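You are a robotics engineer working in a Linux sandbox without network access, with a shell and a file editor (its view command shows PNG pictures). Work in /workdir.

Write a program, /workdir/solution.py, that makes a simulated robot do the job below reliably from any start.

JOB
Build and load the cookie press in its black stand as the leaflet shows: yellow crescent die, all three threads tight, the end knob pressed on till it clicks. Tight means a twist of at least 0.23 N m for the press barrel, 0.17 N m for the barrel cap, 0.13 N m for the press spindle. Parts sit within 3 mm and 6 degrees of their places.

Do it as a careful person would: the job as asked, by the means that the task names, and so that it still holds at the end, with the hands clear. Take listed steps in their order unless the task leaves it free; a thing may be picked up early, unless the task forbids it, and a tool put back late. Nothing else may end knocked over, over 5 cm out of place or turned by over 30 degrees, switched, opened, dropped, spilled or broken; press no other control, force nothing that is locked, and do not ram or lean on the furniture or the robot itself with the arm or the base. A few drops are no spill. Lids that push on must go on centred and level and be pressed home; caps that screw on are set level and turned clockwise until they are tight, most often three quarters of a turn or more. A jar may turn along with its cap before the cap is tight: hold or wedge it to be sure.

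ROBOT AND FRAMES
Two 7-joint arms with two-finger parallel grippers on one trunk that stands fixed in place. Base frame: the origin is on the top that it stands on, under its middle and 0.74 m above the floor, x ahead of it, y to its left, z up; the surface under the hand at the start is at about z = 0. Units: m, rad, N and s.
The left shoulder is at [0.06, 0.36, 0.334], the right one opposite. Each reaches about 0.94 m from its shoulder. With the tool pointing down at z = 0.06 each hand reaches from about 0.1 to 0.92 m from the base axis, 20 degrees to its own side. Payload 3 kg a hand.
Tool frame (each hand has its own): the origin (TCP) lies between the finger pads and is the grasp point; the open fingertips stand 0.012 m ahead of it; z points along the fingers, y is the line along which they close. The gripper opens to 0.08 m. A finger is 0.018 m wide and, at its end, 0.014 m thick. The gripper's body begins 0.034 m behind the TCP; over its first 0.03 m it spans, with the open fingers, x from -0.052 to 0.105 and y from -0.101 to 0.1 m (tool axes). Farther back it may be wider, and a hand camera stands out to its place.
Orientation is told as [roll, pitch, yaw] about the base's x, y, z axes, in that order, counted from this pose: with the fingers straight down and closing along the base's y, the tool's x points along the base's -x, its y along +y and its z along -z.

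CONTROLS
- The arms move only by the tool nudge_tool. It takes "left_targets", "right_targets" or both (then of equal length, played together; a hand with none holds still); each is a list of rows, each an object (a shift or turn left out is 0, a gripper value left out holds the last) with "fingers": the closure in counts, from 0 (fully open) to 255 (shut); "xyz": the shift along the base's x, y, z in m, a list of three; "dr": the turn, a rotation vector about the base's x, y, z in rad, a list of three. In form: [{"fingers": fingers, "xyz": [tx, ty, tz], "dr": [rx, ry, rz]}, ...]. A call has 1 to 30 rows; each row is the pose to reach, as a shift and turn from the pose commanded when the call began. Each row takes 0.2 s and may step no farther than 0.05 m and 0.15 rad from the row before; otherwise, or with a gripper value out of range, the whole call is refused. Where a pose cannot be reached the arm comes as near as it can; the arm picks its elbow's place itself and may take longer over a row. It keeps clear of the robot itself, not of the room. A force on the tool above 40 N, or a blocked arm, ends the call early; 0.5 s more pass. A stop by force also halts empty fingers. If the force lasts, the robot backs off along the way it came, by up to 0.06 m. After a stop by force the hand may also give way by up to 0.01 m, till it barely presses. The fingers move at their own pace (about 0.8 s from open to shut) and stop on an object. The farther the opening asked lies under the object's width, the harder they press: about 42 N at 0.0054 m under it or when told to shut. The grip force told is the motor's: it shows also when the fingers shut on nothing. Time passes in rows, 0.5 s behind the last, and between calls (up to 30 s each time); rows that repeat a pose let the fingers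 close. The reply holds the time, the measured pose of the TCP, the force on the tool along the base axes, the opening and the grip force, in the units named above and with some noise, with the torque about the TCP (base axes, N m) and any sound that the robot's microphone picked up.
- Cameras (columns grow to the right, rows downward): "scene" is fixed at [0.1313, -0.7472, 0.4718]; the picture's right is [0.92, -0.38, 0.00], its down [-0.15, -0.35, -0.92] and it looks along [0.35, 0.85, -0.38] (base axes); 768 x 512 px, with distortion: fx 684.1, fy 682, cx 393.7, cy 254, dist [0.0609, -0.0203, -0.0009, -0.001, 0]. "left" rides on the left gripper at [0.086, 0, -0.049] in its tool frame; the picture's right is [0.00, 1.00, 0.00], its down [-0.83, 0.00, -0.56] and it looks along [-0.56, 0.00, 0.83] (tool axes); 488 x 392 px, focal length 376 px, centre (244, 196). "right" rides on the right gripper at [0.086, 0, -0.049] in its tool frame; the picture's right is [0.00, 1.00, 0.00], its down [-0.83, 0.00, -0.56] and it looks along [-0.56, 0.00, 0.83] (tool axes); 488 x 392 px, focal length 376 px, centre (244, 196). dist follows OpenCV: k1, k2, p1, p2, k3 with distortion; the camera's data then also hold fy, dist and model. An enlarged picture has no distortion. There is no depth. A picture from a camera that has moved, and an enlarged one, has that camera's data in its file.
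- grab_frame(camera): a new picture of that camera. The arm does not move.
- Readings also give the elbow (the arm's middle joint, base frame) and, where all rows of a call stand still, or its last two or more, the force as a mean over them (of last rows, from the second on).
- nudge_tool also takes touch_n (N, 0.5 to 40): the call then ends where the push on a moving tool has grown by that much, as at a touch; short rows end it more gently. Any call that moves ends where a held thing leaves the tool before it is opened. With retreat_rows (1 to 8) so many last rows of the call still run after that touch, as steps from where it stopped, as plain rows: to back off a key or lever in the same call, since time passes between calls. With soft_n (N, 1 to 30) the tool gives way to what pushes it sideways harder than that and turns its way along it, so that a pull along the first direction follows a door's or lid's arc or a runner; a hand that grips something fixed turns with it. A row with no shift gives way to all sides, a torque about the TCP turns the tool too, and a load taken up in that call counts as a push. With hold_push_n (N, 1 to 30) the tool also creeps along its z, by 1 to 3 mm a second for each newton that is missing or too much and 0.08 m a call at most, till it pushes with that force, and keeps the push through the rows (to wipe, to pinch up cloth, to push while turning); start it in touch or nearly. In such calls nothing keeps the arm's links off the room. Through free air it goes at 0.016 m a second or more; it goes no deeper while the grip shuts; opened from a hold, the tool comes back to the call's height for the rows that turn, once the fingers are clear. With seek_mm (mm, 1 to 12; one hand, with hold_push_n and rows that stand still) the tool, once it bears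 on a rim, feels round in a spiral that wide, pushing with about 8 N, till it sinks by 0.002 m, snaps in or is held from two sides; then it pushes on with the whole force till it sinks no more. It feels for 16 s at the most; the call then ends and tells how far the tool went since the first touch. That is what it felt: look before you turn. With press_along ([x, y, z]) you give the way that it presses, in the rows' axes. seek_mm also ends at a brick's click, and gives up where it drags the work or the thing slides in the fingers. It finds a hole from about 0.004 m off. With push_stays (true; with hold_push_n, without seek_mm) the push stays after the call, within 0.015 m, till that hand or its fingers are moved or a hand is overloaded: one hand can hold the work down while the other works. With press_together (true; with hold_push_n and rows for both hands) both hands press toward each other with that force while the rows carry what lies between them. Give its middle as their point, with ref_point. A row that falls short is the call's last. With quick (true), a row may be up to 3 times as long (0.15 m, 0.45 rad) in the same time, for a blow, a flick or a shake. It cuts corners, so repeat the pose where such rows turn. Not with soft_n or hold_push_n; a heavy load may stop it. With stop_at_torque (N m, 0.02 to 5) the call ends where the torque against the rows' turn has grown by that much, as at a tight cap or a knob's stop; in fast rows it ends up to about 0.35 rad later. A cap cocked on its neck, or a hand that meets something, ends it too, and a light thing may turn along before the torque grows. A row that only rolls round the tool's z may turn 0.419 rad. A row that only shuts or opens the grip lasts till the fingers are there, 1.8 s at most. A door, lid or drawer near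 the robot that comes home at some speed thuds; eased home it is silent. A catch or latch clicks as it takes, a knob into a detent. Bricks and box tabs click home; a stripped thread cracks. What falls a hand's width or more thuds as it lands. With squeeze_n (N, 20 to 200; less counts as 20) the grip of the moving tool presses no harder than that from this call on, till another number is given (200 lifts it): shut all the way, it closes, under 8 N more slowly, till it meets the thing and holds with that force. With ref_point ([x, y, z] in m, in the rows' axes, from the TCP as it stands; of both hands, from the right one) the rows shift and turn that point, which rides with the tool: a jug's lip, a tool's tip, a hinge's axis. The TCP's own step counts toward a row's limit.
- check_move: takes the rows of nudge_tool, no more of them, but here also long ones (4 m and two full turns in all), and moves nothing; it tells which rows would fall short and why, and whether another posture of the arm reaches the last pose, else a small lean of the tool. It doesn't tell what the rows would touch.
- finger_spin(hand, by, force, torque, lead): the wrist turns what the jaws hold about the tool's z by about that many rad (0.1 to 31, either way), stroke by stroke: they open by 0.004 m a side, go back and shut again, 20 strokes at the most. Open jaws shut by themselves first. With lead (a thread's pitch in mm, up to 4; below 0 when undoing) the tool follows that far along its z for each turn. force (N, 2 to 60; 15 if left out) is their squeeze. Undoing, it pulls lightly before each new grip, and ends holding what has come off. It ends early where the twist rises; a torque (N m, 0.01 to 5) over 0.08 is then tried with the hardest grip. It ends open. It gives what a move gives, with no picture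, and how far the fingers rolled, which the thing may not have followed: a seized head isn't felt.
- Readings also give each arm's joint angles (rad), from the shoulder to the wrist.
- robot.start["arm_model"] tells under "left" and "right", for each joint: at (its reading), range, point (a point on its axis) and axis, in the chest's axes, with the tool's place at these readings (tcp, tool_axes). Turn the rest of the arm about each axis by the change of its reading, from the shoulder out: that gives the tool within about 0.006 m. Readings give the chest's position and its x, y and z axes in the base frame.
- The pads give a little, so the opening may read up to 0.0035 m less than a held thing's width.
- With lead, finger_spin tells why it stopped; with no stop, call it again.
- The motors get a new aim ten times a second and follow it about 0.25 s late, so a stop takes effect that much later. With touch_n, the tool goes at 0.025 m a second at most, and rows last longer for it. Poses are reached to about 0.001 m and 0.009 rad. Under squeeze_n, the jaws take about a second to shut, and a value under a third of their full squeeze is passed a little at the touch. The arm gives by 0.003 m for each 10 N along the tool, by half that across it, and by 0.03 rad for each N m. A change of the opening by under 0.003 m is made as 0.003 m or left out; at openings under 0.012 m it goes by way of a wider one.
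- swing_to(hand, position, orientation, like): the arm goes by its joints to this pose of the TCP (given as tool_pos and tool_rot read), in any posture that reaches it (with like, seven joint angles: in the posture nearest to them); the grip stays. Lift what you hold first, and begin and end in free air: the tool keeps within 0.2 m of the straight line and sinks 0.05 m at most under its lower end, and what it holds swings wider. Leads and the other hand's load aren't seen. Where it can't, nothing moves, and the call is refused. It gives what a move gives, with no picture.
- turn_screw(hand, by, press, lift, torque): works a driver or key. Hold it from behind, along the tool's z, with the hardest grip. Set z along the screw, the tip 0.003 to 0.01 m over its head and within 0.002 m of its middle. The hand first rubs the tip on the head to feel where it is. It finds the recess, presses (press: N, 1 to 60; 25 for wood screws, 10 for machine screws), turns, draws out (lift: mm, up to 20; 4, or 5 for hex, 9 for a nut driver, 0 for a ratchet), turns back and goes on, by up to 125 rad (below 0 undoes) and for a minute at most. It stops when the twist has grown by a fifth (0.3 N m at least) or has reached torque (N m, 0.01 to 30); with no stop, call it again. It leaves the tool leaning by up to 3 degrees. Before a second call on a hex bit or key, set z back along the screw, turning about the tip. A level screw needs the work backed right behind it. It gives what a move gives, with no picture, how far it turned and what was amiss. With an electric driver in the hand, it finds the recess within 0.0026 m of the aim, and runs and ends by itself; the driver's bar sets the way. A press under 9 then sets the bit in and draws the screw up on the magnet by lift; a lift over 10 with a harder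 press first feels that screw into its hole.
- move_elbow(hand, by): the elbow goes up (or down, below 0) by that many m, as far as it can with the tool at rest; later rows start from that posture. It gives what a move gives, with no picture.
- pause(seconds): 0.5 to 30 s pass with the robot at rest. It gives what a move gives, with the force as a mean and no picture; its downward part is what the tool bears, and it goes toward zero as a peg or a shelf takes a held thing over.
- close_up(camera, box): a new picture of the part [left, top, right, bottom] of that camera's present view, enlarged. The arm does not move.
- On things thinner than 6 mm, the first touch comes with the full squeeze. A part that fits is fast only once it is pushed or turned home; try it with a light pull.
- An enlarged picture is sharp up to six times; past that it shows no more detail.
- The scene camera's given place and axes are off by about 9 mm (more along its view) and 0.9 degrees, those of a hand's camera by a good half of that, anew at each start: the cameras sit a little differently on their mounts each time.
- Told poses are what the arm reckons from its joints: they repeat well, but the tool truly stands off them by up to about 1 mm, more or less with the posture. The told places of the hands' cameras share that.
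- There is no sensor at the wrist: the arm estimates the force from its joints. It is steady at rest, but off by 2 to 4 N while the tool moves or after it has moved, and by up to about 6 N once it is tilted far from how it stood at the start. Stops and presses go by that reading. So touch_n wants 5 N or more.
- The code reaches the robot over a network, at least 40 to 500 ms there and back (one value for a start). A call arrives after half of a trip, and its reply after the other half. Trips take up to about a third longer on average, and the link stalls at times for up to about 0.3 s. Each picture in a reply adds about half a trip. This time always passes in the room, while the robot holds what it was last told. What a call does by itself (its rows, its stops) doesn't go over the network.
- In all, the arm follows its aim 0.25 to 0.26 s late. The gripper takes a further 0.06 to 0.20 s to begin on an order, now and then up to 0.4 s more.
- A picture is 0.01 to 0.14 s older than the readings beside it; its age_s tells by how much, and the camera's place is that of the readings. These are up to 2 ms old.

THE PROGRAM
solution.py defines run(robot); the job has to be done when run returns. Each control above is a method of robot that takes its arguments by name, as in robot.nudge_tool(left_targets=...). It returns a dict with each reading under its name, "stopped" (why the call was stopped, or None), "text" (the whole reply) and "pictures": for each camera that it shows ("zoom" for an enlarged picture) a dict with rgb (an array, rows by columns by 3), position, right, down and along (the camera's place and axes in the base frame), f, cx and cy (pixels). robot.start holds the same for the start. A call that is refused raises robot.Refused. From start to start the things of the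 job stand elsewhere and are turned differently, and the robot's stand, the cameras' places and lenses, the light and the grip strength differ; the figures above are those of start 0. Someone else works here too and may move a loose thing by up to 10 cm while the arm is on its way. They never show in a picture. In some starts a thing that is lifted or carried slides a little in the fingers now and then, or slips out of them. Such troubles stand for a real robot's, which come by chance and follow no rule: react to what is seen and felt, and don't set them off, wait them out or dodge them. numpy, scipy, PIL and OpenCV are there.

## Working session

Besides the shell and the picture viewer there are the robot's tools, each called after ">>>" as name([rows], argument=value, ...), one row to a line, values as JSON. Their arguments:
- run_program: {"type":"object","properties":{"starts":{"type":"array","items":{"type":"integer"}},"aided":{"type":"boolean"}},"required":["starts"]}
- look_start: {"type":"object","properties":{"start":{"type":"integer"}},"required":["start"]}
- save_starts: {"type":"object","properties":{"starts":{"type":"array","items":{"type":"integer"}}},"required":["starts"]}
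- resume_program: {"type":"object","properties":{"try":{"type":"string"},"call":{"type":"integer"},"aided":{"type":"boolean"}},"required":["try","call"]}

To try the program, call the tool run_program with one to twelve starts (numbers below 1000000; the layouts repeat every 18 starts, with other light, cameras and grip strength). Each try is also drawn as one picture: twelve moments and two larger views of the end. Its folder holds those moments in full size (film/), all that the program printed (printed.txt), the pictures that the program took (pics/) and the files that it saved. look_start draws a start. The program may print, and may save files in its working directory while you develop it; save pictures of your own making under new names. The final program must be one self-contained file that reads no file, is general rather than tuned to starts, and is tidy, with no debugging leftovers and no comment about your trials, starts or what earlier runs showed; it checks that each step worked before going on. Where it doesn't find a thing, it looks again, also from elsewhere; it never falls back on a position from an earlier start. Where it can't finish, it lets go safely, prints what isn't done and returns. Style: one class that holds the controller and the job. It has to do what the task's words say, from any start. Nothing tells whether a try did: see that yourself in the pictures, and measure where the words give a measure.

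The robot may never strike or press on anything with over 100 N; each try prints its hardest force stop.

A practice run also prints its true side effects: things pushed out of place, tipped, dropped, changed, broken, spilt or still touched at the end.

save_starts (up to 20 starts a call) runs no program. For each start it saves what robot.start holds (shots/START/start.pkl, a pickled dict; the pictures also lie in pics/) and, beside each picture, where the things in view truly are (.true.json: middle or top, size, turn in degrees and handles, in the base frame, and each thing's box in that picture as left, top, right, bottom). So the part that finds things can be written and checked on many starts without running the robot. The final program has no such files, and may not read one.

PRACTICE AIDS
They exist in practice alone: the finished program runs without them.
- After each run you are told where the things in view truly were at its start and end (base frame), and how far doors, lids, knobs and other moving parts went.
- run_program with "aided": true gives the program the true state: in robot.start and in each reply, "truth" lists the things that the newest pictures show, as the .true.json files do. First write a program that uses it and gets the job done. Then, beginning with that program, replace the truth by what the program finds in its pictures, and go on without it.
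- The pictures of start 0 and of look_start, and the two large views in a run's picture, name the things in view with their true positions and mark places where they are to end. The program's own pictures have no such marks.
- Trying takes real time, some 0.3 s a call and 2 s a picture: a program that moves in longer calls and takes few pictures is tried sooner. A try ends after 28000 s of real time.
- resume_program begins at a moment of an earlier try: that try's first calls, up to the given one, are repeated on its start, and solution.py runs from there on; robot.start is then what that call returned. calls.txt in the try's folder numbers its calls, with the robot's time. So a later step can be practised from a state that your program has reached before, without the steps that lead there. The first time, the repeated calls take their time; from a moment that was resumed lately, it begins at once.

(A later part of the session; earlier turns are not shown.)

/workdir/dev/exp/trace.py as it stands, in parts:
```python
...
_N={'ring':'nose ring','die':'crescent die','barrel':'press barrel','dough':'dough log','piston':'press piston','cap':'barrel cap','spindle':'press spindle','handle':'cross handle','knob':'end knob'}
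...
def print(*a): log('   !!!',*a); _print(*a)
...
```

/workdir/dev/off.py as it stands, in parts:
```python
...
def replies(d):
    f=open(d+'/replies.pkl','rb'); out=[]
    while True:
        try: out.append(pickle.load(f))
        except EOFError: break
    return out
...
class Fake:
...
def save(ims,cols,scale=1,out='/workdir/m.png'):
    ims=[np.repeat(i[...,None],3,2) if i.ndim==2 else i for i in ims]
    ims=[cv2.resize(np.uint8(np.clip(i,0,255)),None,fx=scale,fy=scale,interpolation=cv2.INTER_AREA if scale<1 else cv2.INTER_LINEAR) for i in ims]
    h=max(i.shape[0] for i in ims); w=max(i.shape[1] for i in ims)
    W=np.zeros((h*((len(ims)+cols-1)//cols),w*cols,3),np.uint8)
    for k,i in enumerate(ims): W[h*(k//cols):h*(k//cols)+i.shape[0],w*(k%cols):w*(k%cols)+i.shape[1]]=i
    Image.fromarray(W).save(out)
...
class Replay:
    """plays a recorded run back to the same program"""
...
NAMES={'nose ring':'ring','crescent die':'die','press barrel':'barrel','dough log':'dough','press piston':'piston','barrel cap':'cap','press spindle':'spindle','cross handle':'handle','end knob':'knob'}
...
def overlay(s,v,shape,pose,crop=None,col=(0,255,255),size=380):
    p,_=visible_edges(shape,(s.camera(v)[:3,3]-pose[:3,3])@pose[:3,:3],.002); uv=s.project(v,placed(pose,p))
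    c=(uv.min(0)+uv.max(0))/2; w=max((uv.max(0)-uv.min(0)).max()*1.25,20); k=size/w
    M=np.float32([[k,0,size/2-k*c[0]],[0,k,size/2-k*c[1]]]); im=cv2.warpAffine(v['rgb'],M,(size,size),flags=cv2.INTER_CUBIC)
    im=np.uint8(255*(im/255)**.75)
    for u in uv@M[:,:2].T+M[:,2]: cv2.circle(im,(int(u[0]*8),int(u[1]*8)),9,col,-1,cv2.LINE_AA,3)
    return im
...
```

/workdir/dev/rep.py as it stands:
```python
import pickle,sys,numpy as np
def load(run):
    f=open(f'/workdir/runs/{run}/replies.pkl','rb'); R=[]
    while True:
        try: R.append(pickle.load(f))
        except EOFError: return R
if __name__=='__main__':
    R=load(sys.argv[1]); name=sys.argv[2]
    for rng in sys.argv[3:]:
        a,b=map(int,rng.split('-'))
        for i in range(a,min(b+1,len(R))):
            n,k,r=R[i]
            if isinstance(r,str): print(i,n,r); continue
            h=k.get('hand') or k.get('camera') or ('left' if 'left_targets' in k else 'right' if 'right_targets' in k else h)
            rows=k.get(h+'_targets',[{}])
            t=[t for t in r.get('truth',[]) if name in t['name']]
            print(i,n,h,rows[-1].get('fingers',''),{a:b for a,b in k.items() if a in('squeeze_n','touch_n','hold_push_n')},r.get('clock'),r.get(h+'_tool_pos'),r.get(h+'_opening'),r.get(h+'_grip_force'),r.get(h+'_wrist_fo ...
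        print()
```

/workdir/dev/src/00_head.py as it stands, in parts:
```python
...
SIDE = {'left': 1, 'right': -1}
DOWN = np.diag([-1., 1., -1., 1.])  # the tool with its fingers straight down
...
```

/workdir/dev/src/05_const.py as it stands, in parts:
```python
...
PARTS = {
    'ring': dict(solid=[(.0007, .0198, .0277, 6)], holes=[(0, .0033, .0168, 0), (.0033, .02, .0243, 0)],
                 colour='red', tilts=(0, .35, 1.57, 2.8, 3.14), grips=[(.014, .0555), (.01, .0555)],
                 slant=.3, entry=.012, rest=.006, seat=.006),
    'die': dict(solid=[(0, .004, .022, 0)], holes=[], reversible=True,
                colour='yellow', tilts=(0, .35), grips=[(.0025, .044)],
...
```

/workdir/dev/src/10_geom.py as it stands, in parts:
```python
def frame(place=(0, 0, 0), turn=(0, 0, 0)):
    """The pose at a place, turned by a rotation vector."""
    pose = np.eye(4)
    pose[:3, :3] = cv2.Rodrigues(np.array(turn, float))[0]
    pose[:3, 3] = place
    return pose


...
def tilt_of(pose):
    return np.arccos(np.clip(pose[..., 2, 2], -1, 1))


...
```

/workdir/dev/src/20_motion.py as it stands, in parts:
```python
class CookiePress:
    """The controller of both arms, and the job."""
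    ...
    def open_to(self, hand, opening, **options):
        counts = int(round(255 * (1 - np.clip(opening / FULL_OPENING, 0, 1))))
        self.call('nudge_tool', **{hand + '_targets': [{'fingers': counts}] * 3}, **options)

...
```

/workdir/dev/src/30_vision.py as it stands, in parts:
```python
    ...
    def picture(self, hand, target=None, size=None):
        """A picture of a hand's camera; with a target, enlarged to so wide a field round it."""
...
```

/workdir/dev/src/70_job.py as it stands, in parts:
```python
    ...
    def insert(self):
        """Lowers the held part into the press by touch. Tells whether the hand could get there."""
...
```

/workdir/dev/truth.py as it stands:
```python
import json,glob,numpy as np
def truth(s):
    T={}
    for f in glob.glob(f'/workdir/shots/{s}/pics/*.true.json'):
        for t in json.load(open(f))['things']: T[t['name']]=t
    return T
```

```bash
cd /workdir; ls runs; for r in runs/00[5-9]* runs/01[0-2]*; do echo $r; grep -i -E "dough|grip|open" $r/log.txt 2>/dev/null| head -20 | cut -c1-200; done | head -90; python3 dev/rep.py 018_start2 dough 290-300
```

```text
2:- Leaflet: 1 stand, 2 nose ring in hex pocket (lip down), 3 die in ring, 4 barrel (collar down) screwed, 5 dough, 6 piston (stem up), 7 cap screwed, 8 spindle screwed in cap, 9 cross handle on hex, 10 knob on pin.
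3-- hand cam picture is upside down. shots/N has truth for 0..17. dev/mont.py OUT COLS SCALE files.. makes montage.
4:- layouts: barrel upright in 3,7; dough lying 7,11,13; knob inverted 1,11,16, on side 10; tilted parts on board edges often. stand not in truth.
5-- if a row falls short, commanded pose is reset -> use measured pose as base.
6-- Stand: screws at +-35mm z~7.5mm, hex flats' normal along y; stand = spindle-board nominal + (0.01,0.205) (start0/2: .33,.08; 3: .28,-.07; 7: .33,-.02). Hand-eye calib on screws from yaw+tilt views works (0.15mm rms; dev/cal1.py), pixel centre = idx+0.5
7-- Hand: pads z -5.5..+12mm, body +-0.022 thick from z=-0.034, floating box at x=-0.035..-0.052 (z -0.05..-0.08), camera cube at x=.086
--
002_start2
003_start2
004_start2
005_start3
006_start3
007_start3
008_start3
009_start3
010_start3
011_start3
012_start3
013_start3
014_start3
015_start1
015_start10
015_start5
016_start0
016_start1
016_start10
016_start3
016_start5
016_start7
017_start0
017_start1
017_start10
017_start11
017_start15
017_start16
017_start5
017_start7
018_start0
018_start2
018_start3
018_start7
runs/005_start3
runs/006_start3
runs/007_start3
gripped [0.31, 0.1424, 0.0584] [0.0, -0.007, -0.003] F [1.0, 0.7, 0.4] M [-0.16, 0.11, 0.0] o 0.0234 15.9 
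open [0.2798, -0.0705, 0.1208] [-0.001, -0.002, 0.0] F [-0.1, 0.7, 0.8] M [-0.19, -0.09, -0.11] o 0.0499 0.0 
    dough log ([0.281, -0.072, 0.039], 171.0, 0)
gripped [0.2665, -0.4263, 0.2013] [0.228, 0.014, 0.007] F [0.7, 0.5, 0.7] M [-0.12, 0.16, 0.09] o 0.0 21.1 
runs/008_start3
    dough log ([0.279, -0.071, 0.153], 176.0, 1)
open [0.2808, -0.0706, 0.1205] [0.002, 0.0, -0.002] F [-0.1, 0.5, 0.2] M [-0.16, -0.02, 0.01] o 0.0499 0.0 
    dough log ([0.282, -0.071, 0.039], 176.0, 0)
runs/009_start3
grip [0.2547, -0.4205, 0.036] [0.318, 0.569, 0.173] F [-1.0, -1.1, 1.5] M [0.21, -0.11, 0.19] o 0.0148 18.5 
runs/010_start3
gripped [0.251, -0.2503, 0.0493] [0.0, -0.001, -1.3] F [0.6, 0.1, 2.0] M [-0.06, 0.1, 0.12] o 0.014 19.9 
open [0.2797, -0.0698, 0.1206] [0.0, 0.005, 0.002] F [0.7, 1.2, 0.1] M [-0.2, 0.04, 0.0] o 0.03 0.1 
gripped [0.1715, -0.1819, 0.0242] [0.207, 0.003, -1.571] F [1.3, 1.0, 1.2] M [-0.07, 0.1, -0.06] o 0.0554 17.4 
gripped [0.3174, -0.3571, 0.095] [-0.002, 0.005, -1.295] F [0.9, 0.3, -0.2] M [-0.09, 0.01, 0.11] o 0.0226 18.1 
runs/011_start3
gripped [0.3173, -0.3575, 0.0952] [0.005, 0.0, -1.3] F [1.8, 0.0, 0.9] M [0.07, 0.18, 0.15] o 0.0222 37.8 
runs/012_start3
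290 nudge_tool right 159 {} 497.0 [0.2992, 0.3302, 0.0511] 0.0307 2.4 [-1.5, -1.6, 2.8]  [([0.3, 0.33, 0.034], 0)]
291 pause right  {} 498.2 [0.2992, 0.3302, 0.0511] 0.0307 2.0 [-1.7, -1.6, 3.0]  [([0.3, 0.33, 0.034], 0)]
292 nudge_tool right  {} 500.6 [0.2991, 0.3305, 0.1107] 0.0307 2.5 [-1.7, -2.3, -1.4]  [([0.3, 0.331, 0.094], 0)]
293 pause right  {} 501.8 [0.2991, 0.3308, 0.1112] 0.0307 1.9 [-1.7, -2.1, -1.5]  [([0.3, 0.331, 0.094], 0)]
294 swing_to right  {} 504.3 [0.3287, 0.08, 0.1813] 0.0307 2.3 [-1.4, -1.4, 1.1]  [([0.329, 0.08, 0.164], 0)]
295 nudge_tool right  {} 505.4 [0.3289, 0.0803, 0.1643] 0.0307 2.3 [-1.9, -1.1, 0.7]  [([0.33, 0.08, 0.147], 0)]
296 nudge_tool right  {} 506.3 [0.328, 0.0807, 0.1631] 0.0307 2.0 [-1.5, -1.0, 0.8]  [([0.329, 0.081, 0.146], 0)]
297 nudge_tool right  {} 507.2 [0.3292, 0.0813, 0.1639] 0.0307 2.6 [-1.3, -0.5, 0.6]  [([0.33, 0.081, 0.147], 0)]
298 pause right  {} 508.4 [0.3291, 0.0813, 0.1639] 0.0307 2.5 [-1.3, -0.4, 0.6]  [([0.33, 0.081, 0.147], 0)]
299 close_up right  {} None None None None None  [([0.33, 0.081, 0.147], 0)]
300 nudge_tool right  {} 509.8 [0.328, 0.0801, 0.1619] 0.0307 2.5 [-0.8, -1.0, 1.6]  [([0.331, 0.08, 0.145], 7)]
```

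```bash
cd /workdir
cat > solution.py <<'E'
def run(robot):
    def to(o,n=1):
        c=int(round(255*(1-o/.08)))
        r=robot.nudge_tool(right_targets=[{'fingers':c}]*n)
        q=robot.pause(seconds=.5)
        return '%.4f: t%.1f %.4f %.1f %s| %.4f %.1f'%(.08*(1-c/255),r['clock'],r['right_opening'],r['right_grip_force'],'STOP' if r['stopped'] else '',q['right_opening'],q['right_grip_force'])
    for o in (.035,.034,.033,.0325,.032,.0315,.031,.0305,.030):
        print(to(o+.008)[:28],' ',to(o+.004)[:28],' ',to(o))
    to(.05)
E
```

```text
(no output)
```

>>> resume_program(try="018_start3", call=282, aided=true)

```text
start 3: the program ran to its end; ended at 540 s after 56 calls; force stops 0; side effects: press dough broken; picture: runs/019_start3/film.png
truly, at the start (base frame, m): nose ring middle [0.344, 0.008, 0.01], turned 130.0 degrees; crescent die middle [0.185, 0.13, 0.018], turned -94.0 degrees; dough log middle [0.31, 0.143, 0.034], turned 176.0 degrees; press piston middle [0.255, -0.417, 0.024], turned -9.0 degrees; cross handle middle [0.281, -0.156, 0.015], turned 149.0 degrees; press barrel middle [0.275, 0.209, 0.056], turned -94.0 degrees; barrel cap middle [0.171, -0.182, 0.02], turned -85.0 degrees; press spindle middle [0.31, -0.36, 0.063], turned -90.0 degrees; end knob middle [0.365, -0.184, 0.012], turned -173.0 degrees; cookie press leaflet middle [0.523, 0.025, 0.133], turned -84.0 degrees; spindle board middle [0.27, -0.275, 0.019], turned -90.0 degrees
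truly, at the end (base frame, m): nose ring middle [0.28, -0.07, 0.016], turned 89.0 degrees; crescent die middle [0.28, -0.071, 0.011], turned -142.0 degrees; dough log middle [0.311, 0.144, 0.034], turned -178.0 degrees; press piston middle [0.255, -0.417, 0.024], turned -9.0 degrees; cross handle middle [0.281, -0.156, 0.015], turned 149.0 degrees; press barrel middle [0.28, -0.07, 0.06], turned -130.0 degrees; barrel cap middle [0.171, -0.182, 0.02], turned -85.0 degrees; press spindle middle [0.31, -0.36, 0.063], turned -90.0 degrees; die board middle [0.23, 0.127, 0.008], turned -94.0 degrees; star die middle [0.19, 0.215, 0.018], turned -94.0 degrees; flower die middle [0.179, 0.045, 0.018], turned -94.0 degrees; thumb nut middle [0.41, 0.32, 0.008], turned -90.0 degrees; upper bearing block middle [0.343, 0.355, 0.019], turned -90.0 degrees; middle bearing block middle [0.275, 0.355, 0.021], turned -90.0 degrees; cookie press leaflet middle [0.523, 0.025, 0.133], turned -84.0 degrees; upper bearing block middle [0.343, 0.425, 0.019], turned -90.0 degrees
0.0430: t480.9 0.0433 0.1 |    0.0389: t483.0 0.0394 0.1 |    0.0351: t485.0 0.0355 0.1 | 0.0355 0.1
0.0420: t487.1 0.0421 0.0 |    0.0380: t489.1 0.0382 0.2 |    0.0339: t491.2 0.0343 0.1 | 0.0343 0.0
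0.0411: t493.2 0.0413 0.1 |    0.0370: t495.3 0.0374 0.1 |    0.0329: t497.5 0.0312 1.9 | 0.0312 2.4
0.0405: t499.6 0.0402 0.0 |    0.0364: t502.0 0.0363 0.1 |    0.0326: t504.2 0.0328 1.3 STOP| 0.0324 1.0
0.0398: t506.2 0.0394 0.0 |    0.0361: t508.6 0.0367 0.1 |    0.0320: t510.9 0.0320 2.0 STOP| 0.0320 1.1
0.0395: t513.0 0.0398 0.1 |    0.0355: t515.0 0.0359 0.1 |    0.0314: t517.1 0.0316 1.8 | 0.0316 2.0
0.0389: t519.1 0.0382 0.1 |    0.0351: t521.5 0.0355 0.0 |    0.0311: t523.8 0.0304 2.9 STOP| 0.0304 3.5
0.0386: t525.8 0.0382 0.1 |    0.0345: t528.2 0.0343 0.0 |    0.0304: t530.2 0.0308 2.3 | 0.0308 2.2
0.0380: t532.3 0.0378 0.1 |    0.0339: t534.4 0.0339 0.0 |    0.0301: t536.8 0.0246 16.5 STOP| 0.0304 0.0
```

```bash
cd /workdir; cat > solution.py <<'E'
def run(robot):
    def to(o,n=1):
        c=int(round(255*(1-o/.08)))
        r=robot.nudge_tool(right_targets=[{'fingers':c}]*n)
        return r
    for o in (.0326,.032,.0314,.0308):
        out=[]
        for i in range(24):
            t=to(.042)['clock']; r=to(o); q=robot.pause(seconds=.5)
            out.append('%.1f/%.1f%s%s'%(q['right_opening']*1e3,q['right_grip_force'],'S' if r['stopped'] else '','(%.1f %.1f)'%(r['right_opening']*1e3,r['right_grip_force']) if abs(r['right_opening']-q['right_opening'])>.0003 else ''))
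        print(o,' '.join(out))
    to(.05)
E
```

```text
(no output)
```

>>> resume_program(try="018_start0", call=310)

```text
start 0: the program ran to its end; ended at 851 s after 289 calls; force stops 0; side effects: press dough broken; picture: runs/020_start0/film.png
truly, at the start (base frame, m): nose ring middle [0.386, 0.198, 0.017], turned -91.0 degrees; crescent die middle [0.236, 0.268, 0.018], turned -80.0 degrees; dough log middle [0.337, 0.276, 0.034], turned -172.0 degrees; press piston middle [0.286, 0.015, 0.024], turned -31.0 degrees; cross handle middle [0.224, -0.14, 0.012], turned -108.0 degrees; press barrel middle [0.327, 0.362, 0.033], turned -59.0 degrees; barrel cap middle [0.362, -0.007, 0.023], turned 114.0 degrees; press spindle middle [0.36, -0.21, 0.063], turned -90.0 degrees; end knob middle [0.415, -0.22, 0.012], turned -83.0 degrees; cookie press leaflet middle [0.574, 0.05, 0.133], turned -81.0 degrees; thumb nut middle [0.46, 0.47, 0.008], turned -90.0 degrees; upper bearing block middle [0.393, 0.505, 0.019], turned -90.0 degrees; dough chute middle [0.47, 0.58, 0.017], turned -90.0 degrees
truly, at the end (base frame, m): nose ring middle [0.33, 0.08, 0.016], turned -89.0 degrees; crescent die middle [0.331, 0.081, 0.011], turned -21.0 degrees; dough log middle [0.337, 0.277, 0.034], turned -171.0 degrees; press piston middle [0.286, 0.015, 0.024], turned -31.0 degrees; cross handle middle [0.224, -0.14, 0.012], turned -108.0 degrees; press barrel middle [0.33, 0.08, 0.06], turned -174.0 degrees; barrel cap middle [0.362, -0.007, 0.023], turned 114.0 degrees; press spindle middle [0.36, -0.21, 0.063], turned -90.0 degrees; end knob middle [0.415, -0.22, 0.012], turned -82.0 degrees; die board middle [0.281, 0.276, 0.008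], turned -80.0 degrees; flower die middle [0.251, 0.184, 0.018], turned -80.0 degrees; middle bearing block middle [0.325, 0.505, 0.021], turned -90.0 degrees; thumb nut middle [0.46, 0.471, 0.008], turned -90.0 degrees; middle bearing block middle [0.325, 0.575, 0.021], turned -90.0 degrees; cookie press leaflet middle [0.574, 0.05, 0.133], turned -81.0 degrees; dough chute middle [0.47, 0.58, 0.017], turned -90.0 degrees
0.0326 32.6/0.1 32.6/0.0 32.3/0.0 32.6/0.1 32.6/0.0 32.0/0.1 32.6/0.0 33.0/0.1 32.0/0.0 32.0/0.0 32.0/0.0 32.3/0.1 32.3/0.1 33.0/0.1 32.3/0.0 32.6/0.0 31.6/0.1 31.6/0.1 31.6/0.0 31.6/0.0 31.6/0.1 32.6/0.1 32.0/0.1(34.7 0.0) 32.6/0.0
0.032 32.3/0.1 32.3/0.0 32.3/0.1 32.3/0.0 31.6/0.0 32.0/0.2 32.0/0.2 32.0/0.1 32.0/0.1 32.6/0.1 32.6/0.2 32.0/0.1 32.0/0.1 32.3/0.1 32.3/0.0 32.0/0.0 32.0/0.0 31.6/0.1 32.0/0.1 32.3/0.1 32.3/0.0 31.6/0.1 32.0/0.0 32.0/0.0
0.0314 30.9/0.1 30.9/0.0 30.9/0.0 31.3/0.0 31.3/0.2 31.6/0.1 30.9/0.1 31.3/0.0 30.9/0.2 30.9/0.1 31.3/0.2 30.9/0.1 31.6/0.0 31.6/0.1 30.9/0.1 30.9/0.1 30.9/0.1 30.9/0.1 30.9/0.0 30.9/0.0 30.9/0.0 30.9/0.0 30.9/0.0 31.6/0.0
0.0308 30.6/0.0 30.9/0.1 30.9/0.1 30.6/0.8 30.6/0.0 30.3/1.0 30.6/0.0 30.6/0.1 30.6/0.0 30.6/0.0 30.9/0.1 30.9/0.1 30.6/0.1 30.9/0.0 30.9/0.1 30.9/0.0 30.9/0.1 30.6/0.1 30.9/0.0 30.9/0.1 30.6/0.4 30.6/0.6 30.6/0.1 30.6/0.0
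```

>>> resume_program(try="018_start3", call=282)

```text
start 3: the program ran to its end; ended at 794 s after 289 calls; force stops 0; side effects: none; picture: runs/021_start3/film.png
truly, at the start (base frame, m): nose ring middle [0.344, 0.008, 0.01], turned 130.0 degrees; crescent die middle [0.185, 0.13, 0.018], turned -94.0 degrees; dough log middle [0.31, 0.143, 0.034], turned 176.0 degrees; press piston middle [0.255, -0.417, 0.024], turned -9.0 degrees; cross handle middle [0.281, -0.156, 0.015], turned 149.0 degrees; press barrel middle [0.275, 0.209, 0.056], turned -94.0 degrees; barrel cap middle [0.171, -0.182, 0.02], turned -85.0 degrees; press spindle middle [0.31, -0.36, 0.063], turned -90.0 degrees; end knob middle [0.365, -0.184, 0.012], turned -173.0 degrees; cookie press leaflet middle [0.523, 0.025, 0.133], turned -84.0 degrees; spindle board middle [0.27, -0.275, 0.019], turned -90.0 degrees
truly, at the end (base frame, m): nose ring middle [0.28, -0.07, 0.016], turned 89.0 degrees; crescent die middle [0.28, -0.071, 0.011], turned -142.0 degrees; dough log middle [0.31, 0.143, 0.034], turned -177.0 degrees; press piston middle [0.255, -0.417, 0.024], turned -9.0 degrees; cross handle middle [0.281, -0.156, 0.015], turned 149.0 degrees; press barrel middle [0.28, -0.07, 0.06], turned -130.0 degrees; barrel cap middle [0.171, -0.182, 0.02], turned -85.0 degrees; press spindle middle [0.31, -0.36, 0.063], turned -90.0 degrees; die board middle [0.23, 0.127, 0.008], turned -94.0 degrees; star die middle [0.19, 0.215, 0.018], turned -94.0 degrees; flower die middle [0.179, 0.045, 0.018], turned -94.0 degrees; thumb nut middle [0.41, 0.32, 0.008], turned -90.0 degrees; upper bearing block middle [0.343, 0.355, 0.019], turned -90.0 degrees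; middle bearing block middle [0.275, 0.355, 0.021], turned -90.0 degrees; cookie press leaflet middle [0.523, 0.025, 0.133], turned -84.0 degrees; upper bearing block middle [0.343, 0.425, 0.019], turned -90.0 degrees
0.0326 31.2/1.9(31.6 3.6) 32.8/1.2 32.4/0.3 33.5/0.0 31.6/0.8 33.5/0.1 32.8/0.1 33.5/0.0 32.8/0.1 32.8/0.1 33.1/0.0 33.9/0.0 32.8/0.2 33.1/0.1 32.4/0.1(32.8 0.5) 33.1/0.1 33.9/0.1 32.4/0.3(32.8 0.4) 33.5/0.0 33.5/0.1 33.5/0.1 33.5/0.0 33.5/0.0 33.5/0.0
0.032 33.5/0.0 33.5/0.0 32.0/0.1 31.2/1.1 32.0/0.0 32.0/0.9 32.0/0.7 31.2/0.9 31.6/1.0(32.0 1.2) 33.5/0.1 33.5/0.0 32.4/0.4 31.6/0.8 31.6/0.6 33.5/0.0 33.5/0.1 32.4/0.3 31.6/0.9 31.6/1.0(32.0 0.8) 32.4/1.0 31.6/0.4 32.0/0.6 33.1/0.1 31.6/1.0
0.0314 30.8/0.5(33.5 0.0) 31.2/0.4(31.6 1.4) 31.6/1.0 30.8/0.9 31.2/0.4 31.6/0.8 30.8/1.1 31.6/0.9 31.6/0.1(27.7 21.4) 30.8/0.9 31.6/0.6 32.0/0.0 30.8/0.5 31.2/0.5 31.2/0.7 31.6/0.1 32.8/0.0 31.2/0.9 31.6/0.8 31.6/0.2 32.8/0.0 30.8/0.4 30.8/0.9(33.9 0.1) 31.2/0.7
0.0308 30.4/0.5 30.8/0.8 30.8/0.8 28.9/2.4(29.6 4.0) 29.3/2.2 29.3/2.3 29.3/2.2(30.0 4.8) 29.3/1.7(29.6 3.4) 29.3/2.0(29.6 4.0) 29.3/2.0(30.0 4.5) 29.3/1.7 29.3/2.2(29.6 3.9) 29.3/2.0(29.6 3.3) 30.8/0.7 29.3/2.0 29.3/2.2 29.3/1.5 28.9/2.1(29.3 3.5) 29.3/2.6(29.6 4.2) 29.3/1.9(29.6 4.0) 29.3/2.3(29.6 3.2) 30.8/0.7 29.3/2.2(29.6 3.9) 29.3/1.9(29.6 3.3)
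```

```bash
cd /workdir; grep -n -E "^ *(30[7-9]|31[01])\b" runs/018_start0/calls.txt | cut -c1-200
```

```text
307:307 529.8 s nudge_tool
308:308 530.5 s nudge_tool
309:309 532.1 s nudge_tool
310:310 533.6 s nudge_tool
311:311 534.7 s pause
```

```bash
cd /workdir; python3 - <<'E'
import json,glob
s=set()
for f in glob.glob('shots/*/pics/*.true.json')+glob.glob('shots/*/*.true.json'):
    d=json.load(open(f)); d=d if isinstance(d,list) else d.get('things',d)
    for t in d:
        if 'dough log' in t['name'] and t.get('tilt',0)<3: s.add(str(t['size']))
print(s)
E
cat > solution.py <<'E'
def run(robot):
    def to(o,n=3):
        c=int(round(255*(1-o/.08)))
        return robot.nudge_tool(right_targets=[{'fingers':c}]*n)
    for yaw in (0,-.7,-.7,-.7):
        to(.0485)
        if yaw: robot.nudge_tool(right_targets=[{'dr':[0,0,yaw*i/6]} for i in range(1,7)])
        out=[]
        for i in range(14):
            to(.0485); a=to(.0343)
            if not .0335<a['right_opening']<.0351: out.append('[%.1f]'%(a['right_opening']*1e3)); continue
            r=to(a['right_opening']-.002); q=robot.pause(seconds=1.5)
            out.append('%.1f>%.1f/%.1f%s%s'%(a['right_opening']*1e3,q['right_opening']*1e3,q['right_grip_force'],'S' if r['stopped'] else '','(%.1f %.1f)'%(r['right_opening']*1e3,r['right_grip_force']) if abs(r['right_opening']-q['right_opening'])>.0005 else ''))
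        print(' '.join(out))
    to(.05)
E
```

```text
{'[0.035, 0.035, 0.052]'}
```

>>> resume_program(try="018_start3", call=282)

```text
start 3: the program ran to its end; ended at 840 s after 232 calls; force stops 0; side effects: none; picture: runs/022_start3/film.png
truly, at the start (base frame, m): nose ring middle [0.344, 0.008, 0.01], turned 130.0 degrees; crescent die middle [0.185, 0.13, 0.018], turned -94.0 degrees; dough log middle [0.31, 0.143, 0.034], turned 176.0 degrees; press piston middle [0.255, -0.417, 0.024], turned -9.0 degrees; cross handle middle [0.281, -0.156, 0.015], turned 149.0 degrees; press barrel middle [0.275, 0.209, 0.056], turned -94.0 degrees; barrel cap middle [0.171, -0.182, 0.02], turned -85.0 degrees; press spindle middle [0.31, -0.36, 0.063], turned -90.0 degrees; end knob middle [0.365, -0.184, 0.012], turned -173.0 degrees; cookie press leaflet middle [0.523, 0.025, 0.133], turned -84.0 degrees; spindle board middle [0.27, -0.275, 0.019], turned -90.0 degrees
truly, at the end (base frame, m): nose ring middle [0.28, -0.07, 0.016], turned 89.0 degrees; crescent die middle [0.28, -0.071, 0.011], turned -142.0 degrees; dough log middle [0.309, 0.142, 0.034], turned 176.0 degrees; press piston middle [0.255, -0.417, 0.024], turned -9.0 degrees; cross handle middle [0.281, -0.156, 0.015], turned 149.0 degrees; press barrel middle [0.28, -0.07, 0.06], turned -130.0 degrees; barrel cap middle [0.171, -0.182, 0.02], turned -85.0 degrees; press spindle middle [0.31, -0.36, 0.063], turned -90.0 degrees; die board middle [0.23, 0.127, 0.008], turned -94.0 degrees; star die middle [0.19, 0.215, 0.018], turned -94.0 degrees; flower die middle [0.179, 0.045, 0.018], turned -94.0 degrees; thumb nut middle [0.41, 0.32, 0.008], turned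 -90.0 degrees; upper bearing block middle [0.343, 0.355, 0.019], turned -90.0 degrees; middle bearing block middle [0.275, 0.355, 0.021], turned -90.0 degrees; cookie press leaflet middle [0.523, 0.025, 0.133], turned -84.0 degrees; upper bearing block middle [0.343, 0.425, 0.019], turned -90.0 degrees
34.3>31.6/1.5S 33.9>31.2/2.0S 34.7>32.0/1.3 33.9>31.6/1.5S 33.9>31.2/2.2S 34.3>31.6/1.9 33.9>31.6/1.5S 34.3>32.0/1.5S 33.9>31.6/2.0S 34.3>32.0/1.5S 33.9>31.6/1.5S 34.3>32.0/1.7S 33.9>31.6/1.8S 34.3>32.0/1.1S
33.9>31.6/2.2 34.3>32.0/1.4S 34.3>31.6/1.9 33.9>31.2/1.9S 34.3>31.6/1.6 33.9>31.2/1.6S 34.7>32.0/1.8 34.3>31.6/1.3 34.7>32.0/0.7 33.9>31.6/2.1S 34.7>32.0/1.1 33.9>31.6/1.7 34.3>32.0/1.6S 33.9>31.6/2.4S
34.3>32.0/0.9 33.9>33.9/0.0 33.9>33.9/0.1 33.9>31.2/1.7 34.7>32.0/1.7 33.9>31.6/1.6S 34.7>32.0/1.0 33.9>31.6/1.8 34.3>32.0/1.6 34.3>31.6/1.8 34.7>32.0/0.4 33.9>31.6/2.0S 34.3>32.0/1.1 33.9>33.9/0.1
33.9>31.6/1.7S 34.3>32.0/1.8 34.3>31.6/1.8 34.7>32.0/1.4 33.9>31.6/1.8 34.3>32.0/1.3 33.9>31.6/1.6S 34.7>32.4/1.3 34.3>31.6/1.8 34.7>32.0/1.5 33.9>31.6/1.6S 34.7>32.0/1.7 33.9>31.6/1.7S 34.3>32.0/1.5
```

```bash
cd /workdir
cat dev/off.py; ls runs/018_start0/pics | sed -n 1,200p | tr '\n' ' '
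```

```text
"""offline access to recorded runs"""
import sys,glob,pickle,json,os,numpy as np,cv2
from PIL import Image
sys.path.insert(0,'/workdir/dev')
from truth import truth
def code(*extra):
    src=''.join(open(f).read() for f in sorted(glob.glob('/workdir/dev/src/*.py'))+list(extra))
    open('/tmp/sol_%d.py'%os.getpid(),'w').write(src)
    ns={'__name__':'sol'}; exec(compile(src,'/tmp/sol_%d.py'%os.getpid(),'exec'),ns); return ns
globals().update({k:v for k,v in code().items() if not k.startswith('__')})
def replies(d):
    f=open(d+'/replies.pkl','rb'); out=[]
    while True:
        try: out.append(pickle.load(f))
        except EOFError: break
    return out
class Refused(Exception): pass
class Fake:
    Refused=Refused
def load(d):
    """-> controller, views (each with 'call', 'truth', 'zoom')"""
    R=replies(d); r=Fake(); r.start=R[0][2]; s=CookiePress(r); views=[]
    files=iter(sorted(f for f in glob.glob(d+'/pics/*.png') if '/000_' not in f))
    for i,(n,k,rep) in enumerate(R[1:]):
        if isinstance(rep,str): continue
        if n in('grab_frame','close_up'):
            f=next(files); c=k['camera']; key=c if n=='grab_frame' else 'zoom'
            if c=='scene': continue
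            shot=dict(rep['pictures'][key],rgb=np.array(Image.open(f).convert('RGB')))
            r.grab_frame=lambda camera:{'pictures':{c:shot}}
            v=s.picture(c); v.update(call=i+1,file=f,zoom=n=='close_up',truth={t['name']:t for t in rep.get('truth',[])},now=s.now); views.append(v)
        elif 'left_tool_pos' in rep: s.now=rep
    return s,views
def save(ims,cols,scale=1,out='/workdir/m.png'):
    ims=[np.repeat(i[...,None],3,2) if i.ndim==2 else i for i in ims]
    ims=[cv2.resize(np.uint8(np.clip(i,0,255)),None,fx=scale,fy=scale,interpolation=cv2.INTER_AREA if scale<1 else cv2.INTER_LINEAR) for i in ims]
    h=max(i.shape[0] for i in ims); w=max(i.shape[1] for i in ims)
    W=np.zeros((h*((len(ims)+cols-1)//cols),w*cols,3),np.uint8)
    for k,i in enumerate(ims): W[h*(k//cols):h*(k//cols)+i.shape[0],w*(k%cols):w*(k%cols)+i.shape[1]]=i
    Image.fromarray(W).save(out)
np.set_printoptions(precision=4,suppress=True,linewidth=160)
class Replay:
    """plays a recorded run back to the same program"""
    Refused=Refused
    def __init__(s,d,stop=None):
        s.R=replies(d); s.start=s.R[0][2]; s.i=0; s.stop=stop
        s.files=iter(sorted(f for f in glob.glob(os.path.abspath(d)+'/pics/*.png') if '/000_' not in f))
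    def __getattr__(s,n):
        def f(**k):
            s.i+=1
            if s.i>=len(s.R) or (s.stop and s.i>s.stop): raise SystemExit('end of record')
            m,kk,rep=s.R[s.i]
            if m!=n: raise SystemExit(f'diverged at {s.i}: {n} for {m}')
            if isinstance(rep,str): raise Refused(rep)
            for p in rep.get('pictures',{}).values(): p['rgb']=np.array(Image.open(next(s.files)).convert('RGB'))
            return rep
        return f
def program(d):
    """namespace of a run's own solution.py, and a replaying robot"""
    d=os.path.abspath(d); os.chdir('/tmp'); ns={'__name__':'sol'}; exec(compile(open(d+'/solution.py').read(),d+'/solution.py','exec'),ns); return ns,Replay(d)
def calibrated(d):
    s,V=load(d); S=V[:12]; st=s.find_stand(S); named={int(l.split('VIEW ')[1].split(' (')[0].split()[-1])-1:' '.join(l.split('VIEW ')[1].split(' (')[0].split()[:-1]) for l in open(d+'/log.txt') if l.startswith('VIEW')}
    for v in V: v['name']=named.get(v['call'])
    for h in SIDE:
        s.stand=s.fit_mount(h,[v for v in V if v['hand']==h and not v['name']],st)
    s.S=S; s.V=V; s.truth=truth(int(d.split('start')[1])%18)
    for v in V:
        for n,t in v['truth'].items(): s.truth.setdefault(n,t)
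    return s
NAMES={'nose ring':'ring','crescent die':'die','press barrel':'barrel','dough log':'dough','press piston':'piston','barrel cap':'cap','press spindle':'spindle','cross handle':'handle','end knob':'knob'}
FULL={v:k for k,v in NAMES.items()}
def overlay(s,v,shape,pose,crop=None,col=(0,255,255),size=380):
    p,_=visible_edges(shape,(s.camera(v)[:3,3]-pose[:3,3])@pose[:3,:3],.002); uv=s.project(v,placed(pose,p))
    c=(uv.min(0)+uv.max(0))/2; w=max((uv.max(0)-uv.min(0)).max()*1.25,20); k=size/w
    M=np.float32([[k,0,size/2-k*c[0]],[0,k,size/2-k*c[1]]]); im=cv2.warpAffine(v['rgb'],M,(size,size),flags=cv2.INTER_CUBIC)
    im=np.uint8(255*(im/255)**.75)
    for u in uv@M[:,:2].T+M[:,2]: cv2.circle(im,(int(u[0]*8),int(u[1]*8)),9,col,-1,cv2.LINE_AA,3)
    return im
def brute(s,n,V,t):
    """pose from truth centre/tilt by trying azimuths"""
    sh=PARTS[n]; best=[]
    for az in (np.arange(0,6.28,.4) if 2<t['tilt']<178 else [0]):
        for y in ([np.radians(t['yaw'])]):
            T=frame(t['centre'],np.radians(t['tilt'])*np.array([np.cos(az),np.sin(az),0]))@spin(y)@rise(-height_of(sh)/2)
            best.append(s.fit(sh,T,V,(.004,.003,.002,.0012,.0008,.0006)))
    return max(best,key=lambda b:b[1])
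def tilt(T): return np.degrees(np.arccos(np.clip(T[2,2],-1,1)))
def mid(n,T): return (T@rise(height_of(PARTS[n])/2))[:3,3]

def cached(n):
    """calibrated controller of a recorded survey, with leaflets"""
    f='/tmp/cal_%s.pkl'%n
    if not os.path.exists(f):
        s=calibrated(sorted(glob.glob('/workdir/runs/01[67]_start%s'%n))[-1]); s.leaflets=s.find_leaflets(s.S)
        pickle.dump({k:v for k,v in s.__dict__.items() if k in('mount','stand','leaflets','S','V','truth','now')}|{'start':s.robot.start},open(f,'wb'))
    d=pickle.load(open(f,'rb')); r=Fake(); r.start=d.pop('start'); s=CookiePress(r); s.__dict__.update(d); return s
ALL=[0,1,3,5,7,10,11,15,16]
000_left.json 000_left.png 000_right.json 000_right.png 000_scene.json 000_scene.png 006_right.json 006_right.png 008_right.json 008_right.png 010_right.json 010_right.png 013_right.json 013_right.png 015_right.json 015_right.png 017_right.json 017_right.png 022_left.json 022_left.png 025_left.json 025_left.png 027_left.json 027_left.png 029_left.json 029_left.png 032_left.json 032_left.png 034_left.json 034_left.png 036_zoom.json 036_zoom.png 039_zoom.json 039_zoom.png 041_zoom.json 041_zoom.png 044_zoom.json 044_zoom.png 050_zoom.json 050_zoom.png 053_zoom.json 053_zoom.png 055_zoom.json 055_zoom.png 059_zoom.json 059_zoom.png 062_zoom.json 062_zoom.png 064_zoom.json 064_zoom.png 067_zoom.json 067_zoom.png 074_zoom.json 074_zoom.png 078_zoom.json 078_zoom.png 092_zoom.json 092_zoom.png 102_zoom.json 102_zoom.png 105_zoom.json 105_zoom.png 107_zoom.json 107_zoom.png 109_zoom.json 109_zoom.png 112_zoom.json 112_zoom.png 123_zoom.json 123_zoom.png 128_zoom.json 128_zoom.png 146_zoom.json 146_zoom.png 156_zoom.json 156_zoom.png 158_zoom.json 158_zoom.png 160_zoom.json 160_zoom.png 163_zoom.json 163_zoom.png 165_zoom.json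 165_zoom.png 169_right.json 169_right.png 171_right.json 171_right.png 173_right.json 173_right.png 175_right.json 175_right.png 177_right.json 177_right.png 180_right.json 180_right.png 184_left.json 184_left.png 186_left.json 186_left.png 188_left.json 188_left.png 191_left.json 191_left.png 193_left.json 193_left.png 195_left.json 195_left.png 198_zoom.json 198_zoom.png 200_zoom.json 200_zoom.png 206_zoom.json 206_zoom.png 212_zoom.json 212_zoom.png 217_zoom.json 217_zoom.png 232_zoom.json 232_zoom.png 244_zoom.json 244_zoom.png 246_zoom.json 246_zoom.png 248_zoom.json 248_zoom.png 253_right.json 253_right.png 255_right.json 255_right.png 257_right.json 257_right.png 259_right.json 259_right.png 261_right.json 261_right.png 263_right.json 263_right.png 268_left.json 268_left.png 270_left.json 270_left.png 272_left.json 272_left.png 274_left.json 274_left.png 276_left.json 276_left.png 278_left.json 278_left.png 281_zoom.json 281_zoom.png 283_zoom.json 283_zoom.png 285_zoom.json 285_zoom.png 291_zoom.json 291_zoom.png 295_zoom.json 295_zoom.png 310_zoom.json 310_zoom.png 328_zoom.json 328_zoom.png 330_zoom.json 330_zoom.png 332_zoom.json 332_zoom.png 334_zoom.json 334_zoom.png 337_zoom.json 337_zoom.png 343_zoom.json 343_zoom.png 347_zoom.json 347_zoom.png 358_zoom.json 358_zoom.png 360_zoom.json 360_zoom.png 363_zoom.json 363_zoom.png 369_zoom.json 369_zoom.png 373_zoom.json 373_zoom.png 
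```

```bash
cd /workdir; cat > dev/exp/cases.py <<'E'

import copy
_cases=open('cases.pkl','wb'); _count=[0]
_pic3=CookiePress.picture
def _pic4(s,*a):
    v=_pic3(s,*a); v['index']=_count[0]; _count[0]+=1; s._last=v; return v
CookiePress.picture=_pic4
def _case(s,kind,name,views,**k):
    pickle.dump(dict(k,kind=kind,name=name,call=len(s.robot.R)-1,truth=s.robot.TR.get(_N[name]),views=[{a:v[a] for a in('hand','told','lens','tool','opening','index')} for v in views],
        state={a:getattr(s,a) for a in('mount','stand','where','done','held','width','fixtures')}),_cases); _cases.flush()
_bf=CookiePress.best_fit
def _bf2(s,name,poses,views,*a):
    _case(s,'study',name,views); return _bf(s,name,poses,views,*a)
CookiePress.best_fit=_bf2
_fit3=CookiePress.fit
def _fit4(s,shape,pose,views,reaches,*a):
    import sys
    who=sys._getframe(1).f_code.co_name
    if who in('pick','last_look') and getattr(s,'_seen',None) is not views[0]:
        s._seen=views[0]; _case(s,'last',[n for n in PARTS if PARTS[n] is shape][0],views)
    return _fit3(s,shape,pose,views,reaches,*a)
CookiePress.fit=_fit4
_cg=CookiePress.check_grip
def _cg2(s,*a):
    h=s.held; r=_cg(s,*a); _case(s,'grip',h[1],[s._last],before=h); return r
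CookiePress.check_grip=_cg2
E
cat > /tmp/mk.py <<'E'
import sys; sys.path.insert(0,'/workdir/dev')
from off import *
import shutil
for run in sys.argv[1:]:
    d='/workdir/runs/'+run; os.makedirs('/tmp/w'+run,exist_ok=True); os.chdir('/tmp/w'+run)
    ns={'__name__':'sol'}; exec(compile(open(d+'/solution.py').read()+open('/workdir/dev/exp/cases.py').read(),'x','exec'),ns)
    try: ns['run'](Replay(d,420 if run.endswith('3') else None))
    except BaseException as e: print(e)
    shutil.copy('cases.pkl',d)
E
cat >> dev/off.py <<'E'
def cases(run,kind=None,name=None):
    d='/workdir/runs/'+run; files=sorted(f for f in glob.glob(d+'/pics/*.png') if '/000_' not in f); f=open(d+'/cases.pkl','rb')
    start=pickle.load(open(d+'/replies.pkl','rb'))[2]
    while True:
        try: c=pickle.load(f)
        except EOFError: return
        if kind and c['kind']!=kind or name and c['name']!=name: continue
        r=Fake(); r.start=start; s=CookiePress(r); s.__dict__.update(c['state']); V=[]
        for v in c['views']:
            T=v['told']; shot=dict(position=T[:3,3],right=T[:3,0],down=T[:3,1],along=T[:3,2],f=v['lens'][0,0],cx=v['lens'][0,2]+.5,cy=v['lens'][1,2]+.5,rgb=np.array(Image.open(files[v['index']]).convert('RGB')))
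            h=v['hand']; r.grab_frame=lambda camera:{'pictures':{h:shot}}
            s.now={h+'_tool_pos':v['tool'][:3,3],h+'_tool_rot':Rotation.from_matrix((v['tool']@DOWN)[:3,:3]).as_euler('xyz'),h+'_opening':v['opening']}
            V.append(s.picture(h))
        c.update(views=V,s=s,run=run); yield c
E
(python3 /tmp/mk.py 018_start0 018_start7 > /tmp/a.txt 2>&1 &  python3 /tmp/mk.py 018_start2 018_start3 >/tmp/b.txt 2>&1; wait); cat /tmp/a.txt /tmp/b.txt | cut -c1-150
cat > /tmp/v.py <<'E'
import sys; sys.path.insert(0,'/workdir/dev')
from off import *
ims=[]
for run,name in (('018_start0','barrel'),('018_start7','barrel'),('018_start7','dough'),('018_start2','dough')):
    for c in cases(run,'grip',name):
        v=c['views'][0]; ims.append(overlay(c['s'],v,PARTS[name],v['tool']@c['before'][2],size=420))
save(ims,3)
E
python3 /tmp/v.py
```

```text
the fingers missed the dough
the fingers missed the dough
Not done: dough, piston, cap, spindle, handle, knob (there is no room to put the dough down)
the right arm finds no way aside
the fingers met something on their way to the die
the piston did not come up: stopped in row 6 (left hand): the held thing left the tool; the commanded pose is now the measured one
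the fingers missed the die
diverged at 109: grab_frame for swing_to
```

View /workdir/m.png

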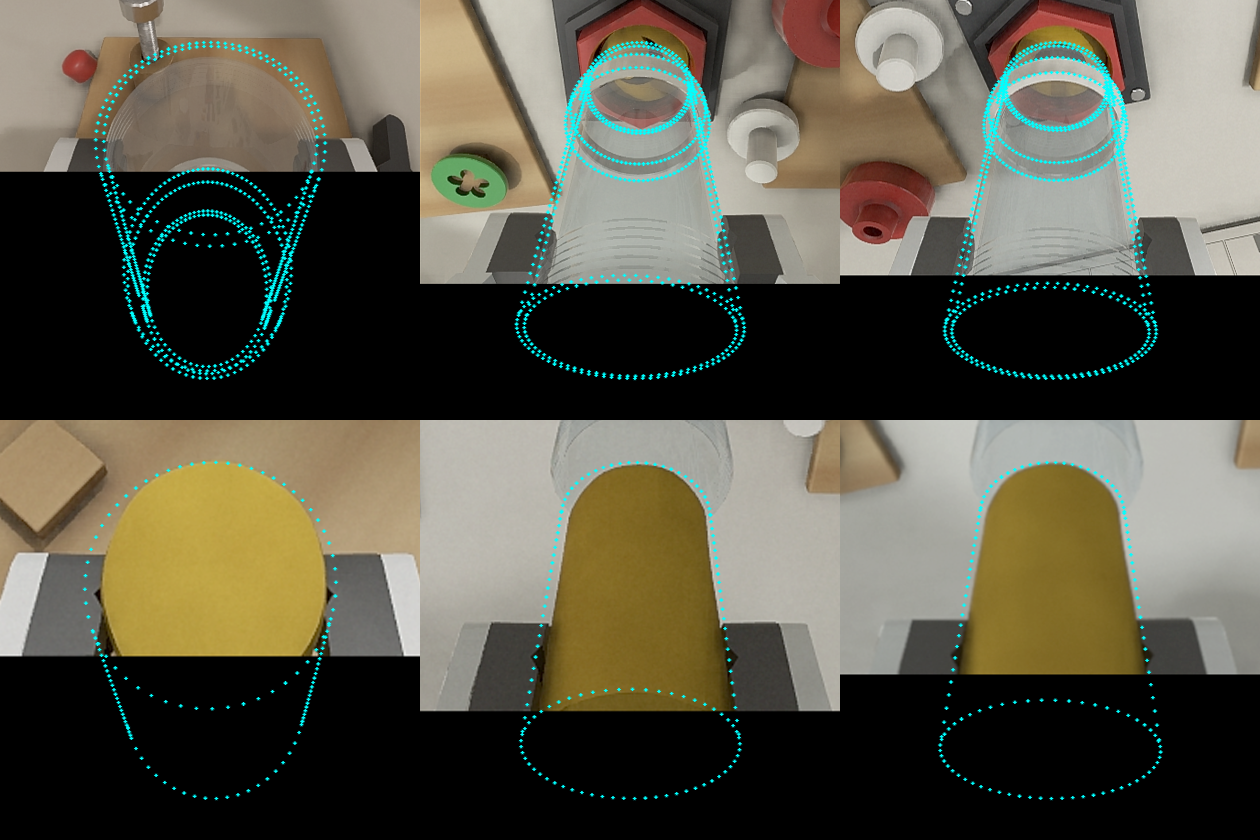

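```bash
cd /workdir; cat > dev/slides.py <<'E'
"""prints how held parts moved in the tool (aided runs)"""
import sys; sys.path.insert(0,'/workdir/dev')
from off import *
for run in sys.argv[1:]:
    R=replies('/workdir/runs/'+run); last={}
    for i,(n,k,r) in enumerate(R):
        if isinstance(r,str) or 'left_tool_pos' not in r: continue
        for h in SIDE:
            T=frame(r[h+'_tool_pos'],Rotation.from_euler('xyz',r[h+'_tool_rot']).as_rotvec())@DOWN
            if r[h+'_grip_force']<.5 or n=='finger_spin': last.pop(h,None); continue
            ts=[(np.linalg.norm(np.array(t['centre'])-T[:3,3]),t) for t in r.get('truth',[]) if t['name'] in NAMES]
            if not ts: continue
            if h in last: ts=[x for x in ts if x[1]['name']==last[h][0]]
            if not ts: continue
            d,t=min(ts,key=lambda x:x[0]); c=(np.array(t['centre'])-T[:3,3])@T[:3,:3]*1e3; tl=t['tilt']; tt=np.degrees(tilt_of(T@DOWN))
            if h in last and np.linalg.norm(c-last[h][1])>1.9: print(run,i,n,t['name'],last[h][1].round(1),'>',c.round(1),'tilt',last[h][2],'>',tl,'tool %.0f>%.0f'%(last[h][3],tt),'z%.3f'%T[2,3],(r['stopped'] or '')[30:60])
            if h not in last or np.linalg.norm(c-last[h][1])>1.9: last[h]=(t['name'],c,tl,tt)
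E
python3 dev/slides.py 018_start0 018_start2 018_start7 018_start3 | head -40
```

```text
018_start0 197 swing_to press barrel [-26.7  -0.7   7.6] > [-31.1  -0.1  10.5] tilt 93 > 4 tool 15>80 z0.165 
018_start7 238 nudge_tool dough log [-10.5   0.2   8.2] > [-10.5   0.1  10.3] tilt 91 > 174 tool 10>70 z0.048  the force on the tool changed
018_start7 307 nudge_tool press piston [-5.8  0.  17.5] > [-10.5   6.8  61.5] tilt 17 > 13 tool 17>17 z0.086 the held thing left the tool; 
018_start3 183 swing_to press barrel [-0.1 -3.3 75.9] > [  0.5  -2.6 115.8] tilt 0 > 0 tool 0>0 z0.172 
018_start3 184 swing_to press barrel [  0.5  -2.6 115.8] > [-84.3 568.8 446.1] tilt 0 > 0 tool 0>34 z0.471 
018_start3 186 swing_to press barrel [-84.3 568.8 446.1] > [-151.1  489.5  327.7] tilt 0 > 0 tool 34>34 z0.411 
018_start3 188 swing_to press barrel [-151.1  489.5  327.7] > [  1.4 410.5 369.1] tilt 0 > 0 tool 34>6 z0.423 
018_start3 190 swing_to press barrel [  1.4 410.5 369.1] > [-82.8 328.6 445.9] tilt 0 > 0 tool 6>34 z0.471 
018_start3 192 swing_to press barrel [-82.8 328.6 445.9] > [-148.9  251.2  326.5] tilt 0 > 0 tool 34>34 z0.411 
018_start3 194 swing_to press barrel [-148.9  251.2  326.5] > [ 64.7 172.  477.2] tilt 0 > 0 tool 34>8 z0.519 
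018_start3 196 swing_to press barrel [ 64.7 172.  477.2] > [358.2 622.1 412.1] tilt 0 > 0 tool 8>4 z0.508 
018_start3 197 swing_to press barrel [358.2 622.1 412.1] > [  87.  1063.4  254.4] tilt 0 > 0 tool 4>7 z0.434 
018_start3 211 swing_to press barrel [  87.  1063.4  254.4] > [-22.7 662.  348.6] tilt 0 > 0 tool 7>5 z0.421 
018_start3 212 swing_to press barrel [-22.7 662.  348.6] > [-147.7  162.3  323. ] tilt 0 > 0 tool 5>0 z0.380 
018_start3 213 swing_to press barrel [-147.7  162.3  323. ] > [-50.3  -0.3 150.1] tilt 0 > 0 tool 0>6 z0.210 
018_start3 215 swing_to press barrel [-50.3  -0.3 150.1] > [-48.    0.5 150.8] tilt 0 > 0 tool 6>5 z0.211 
```

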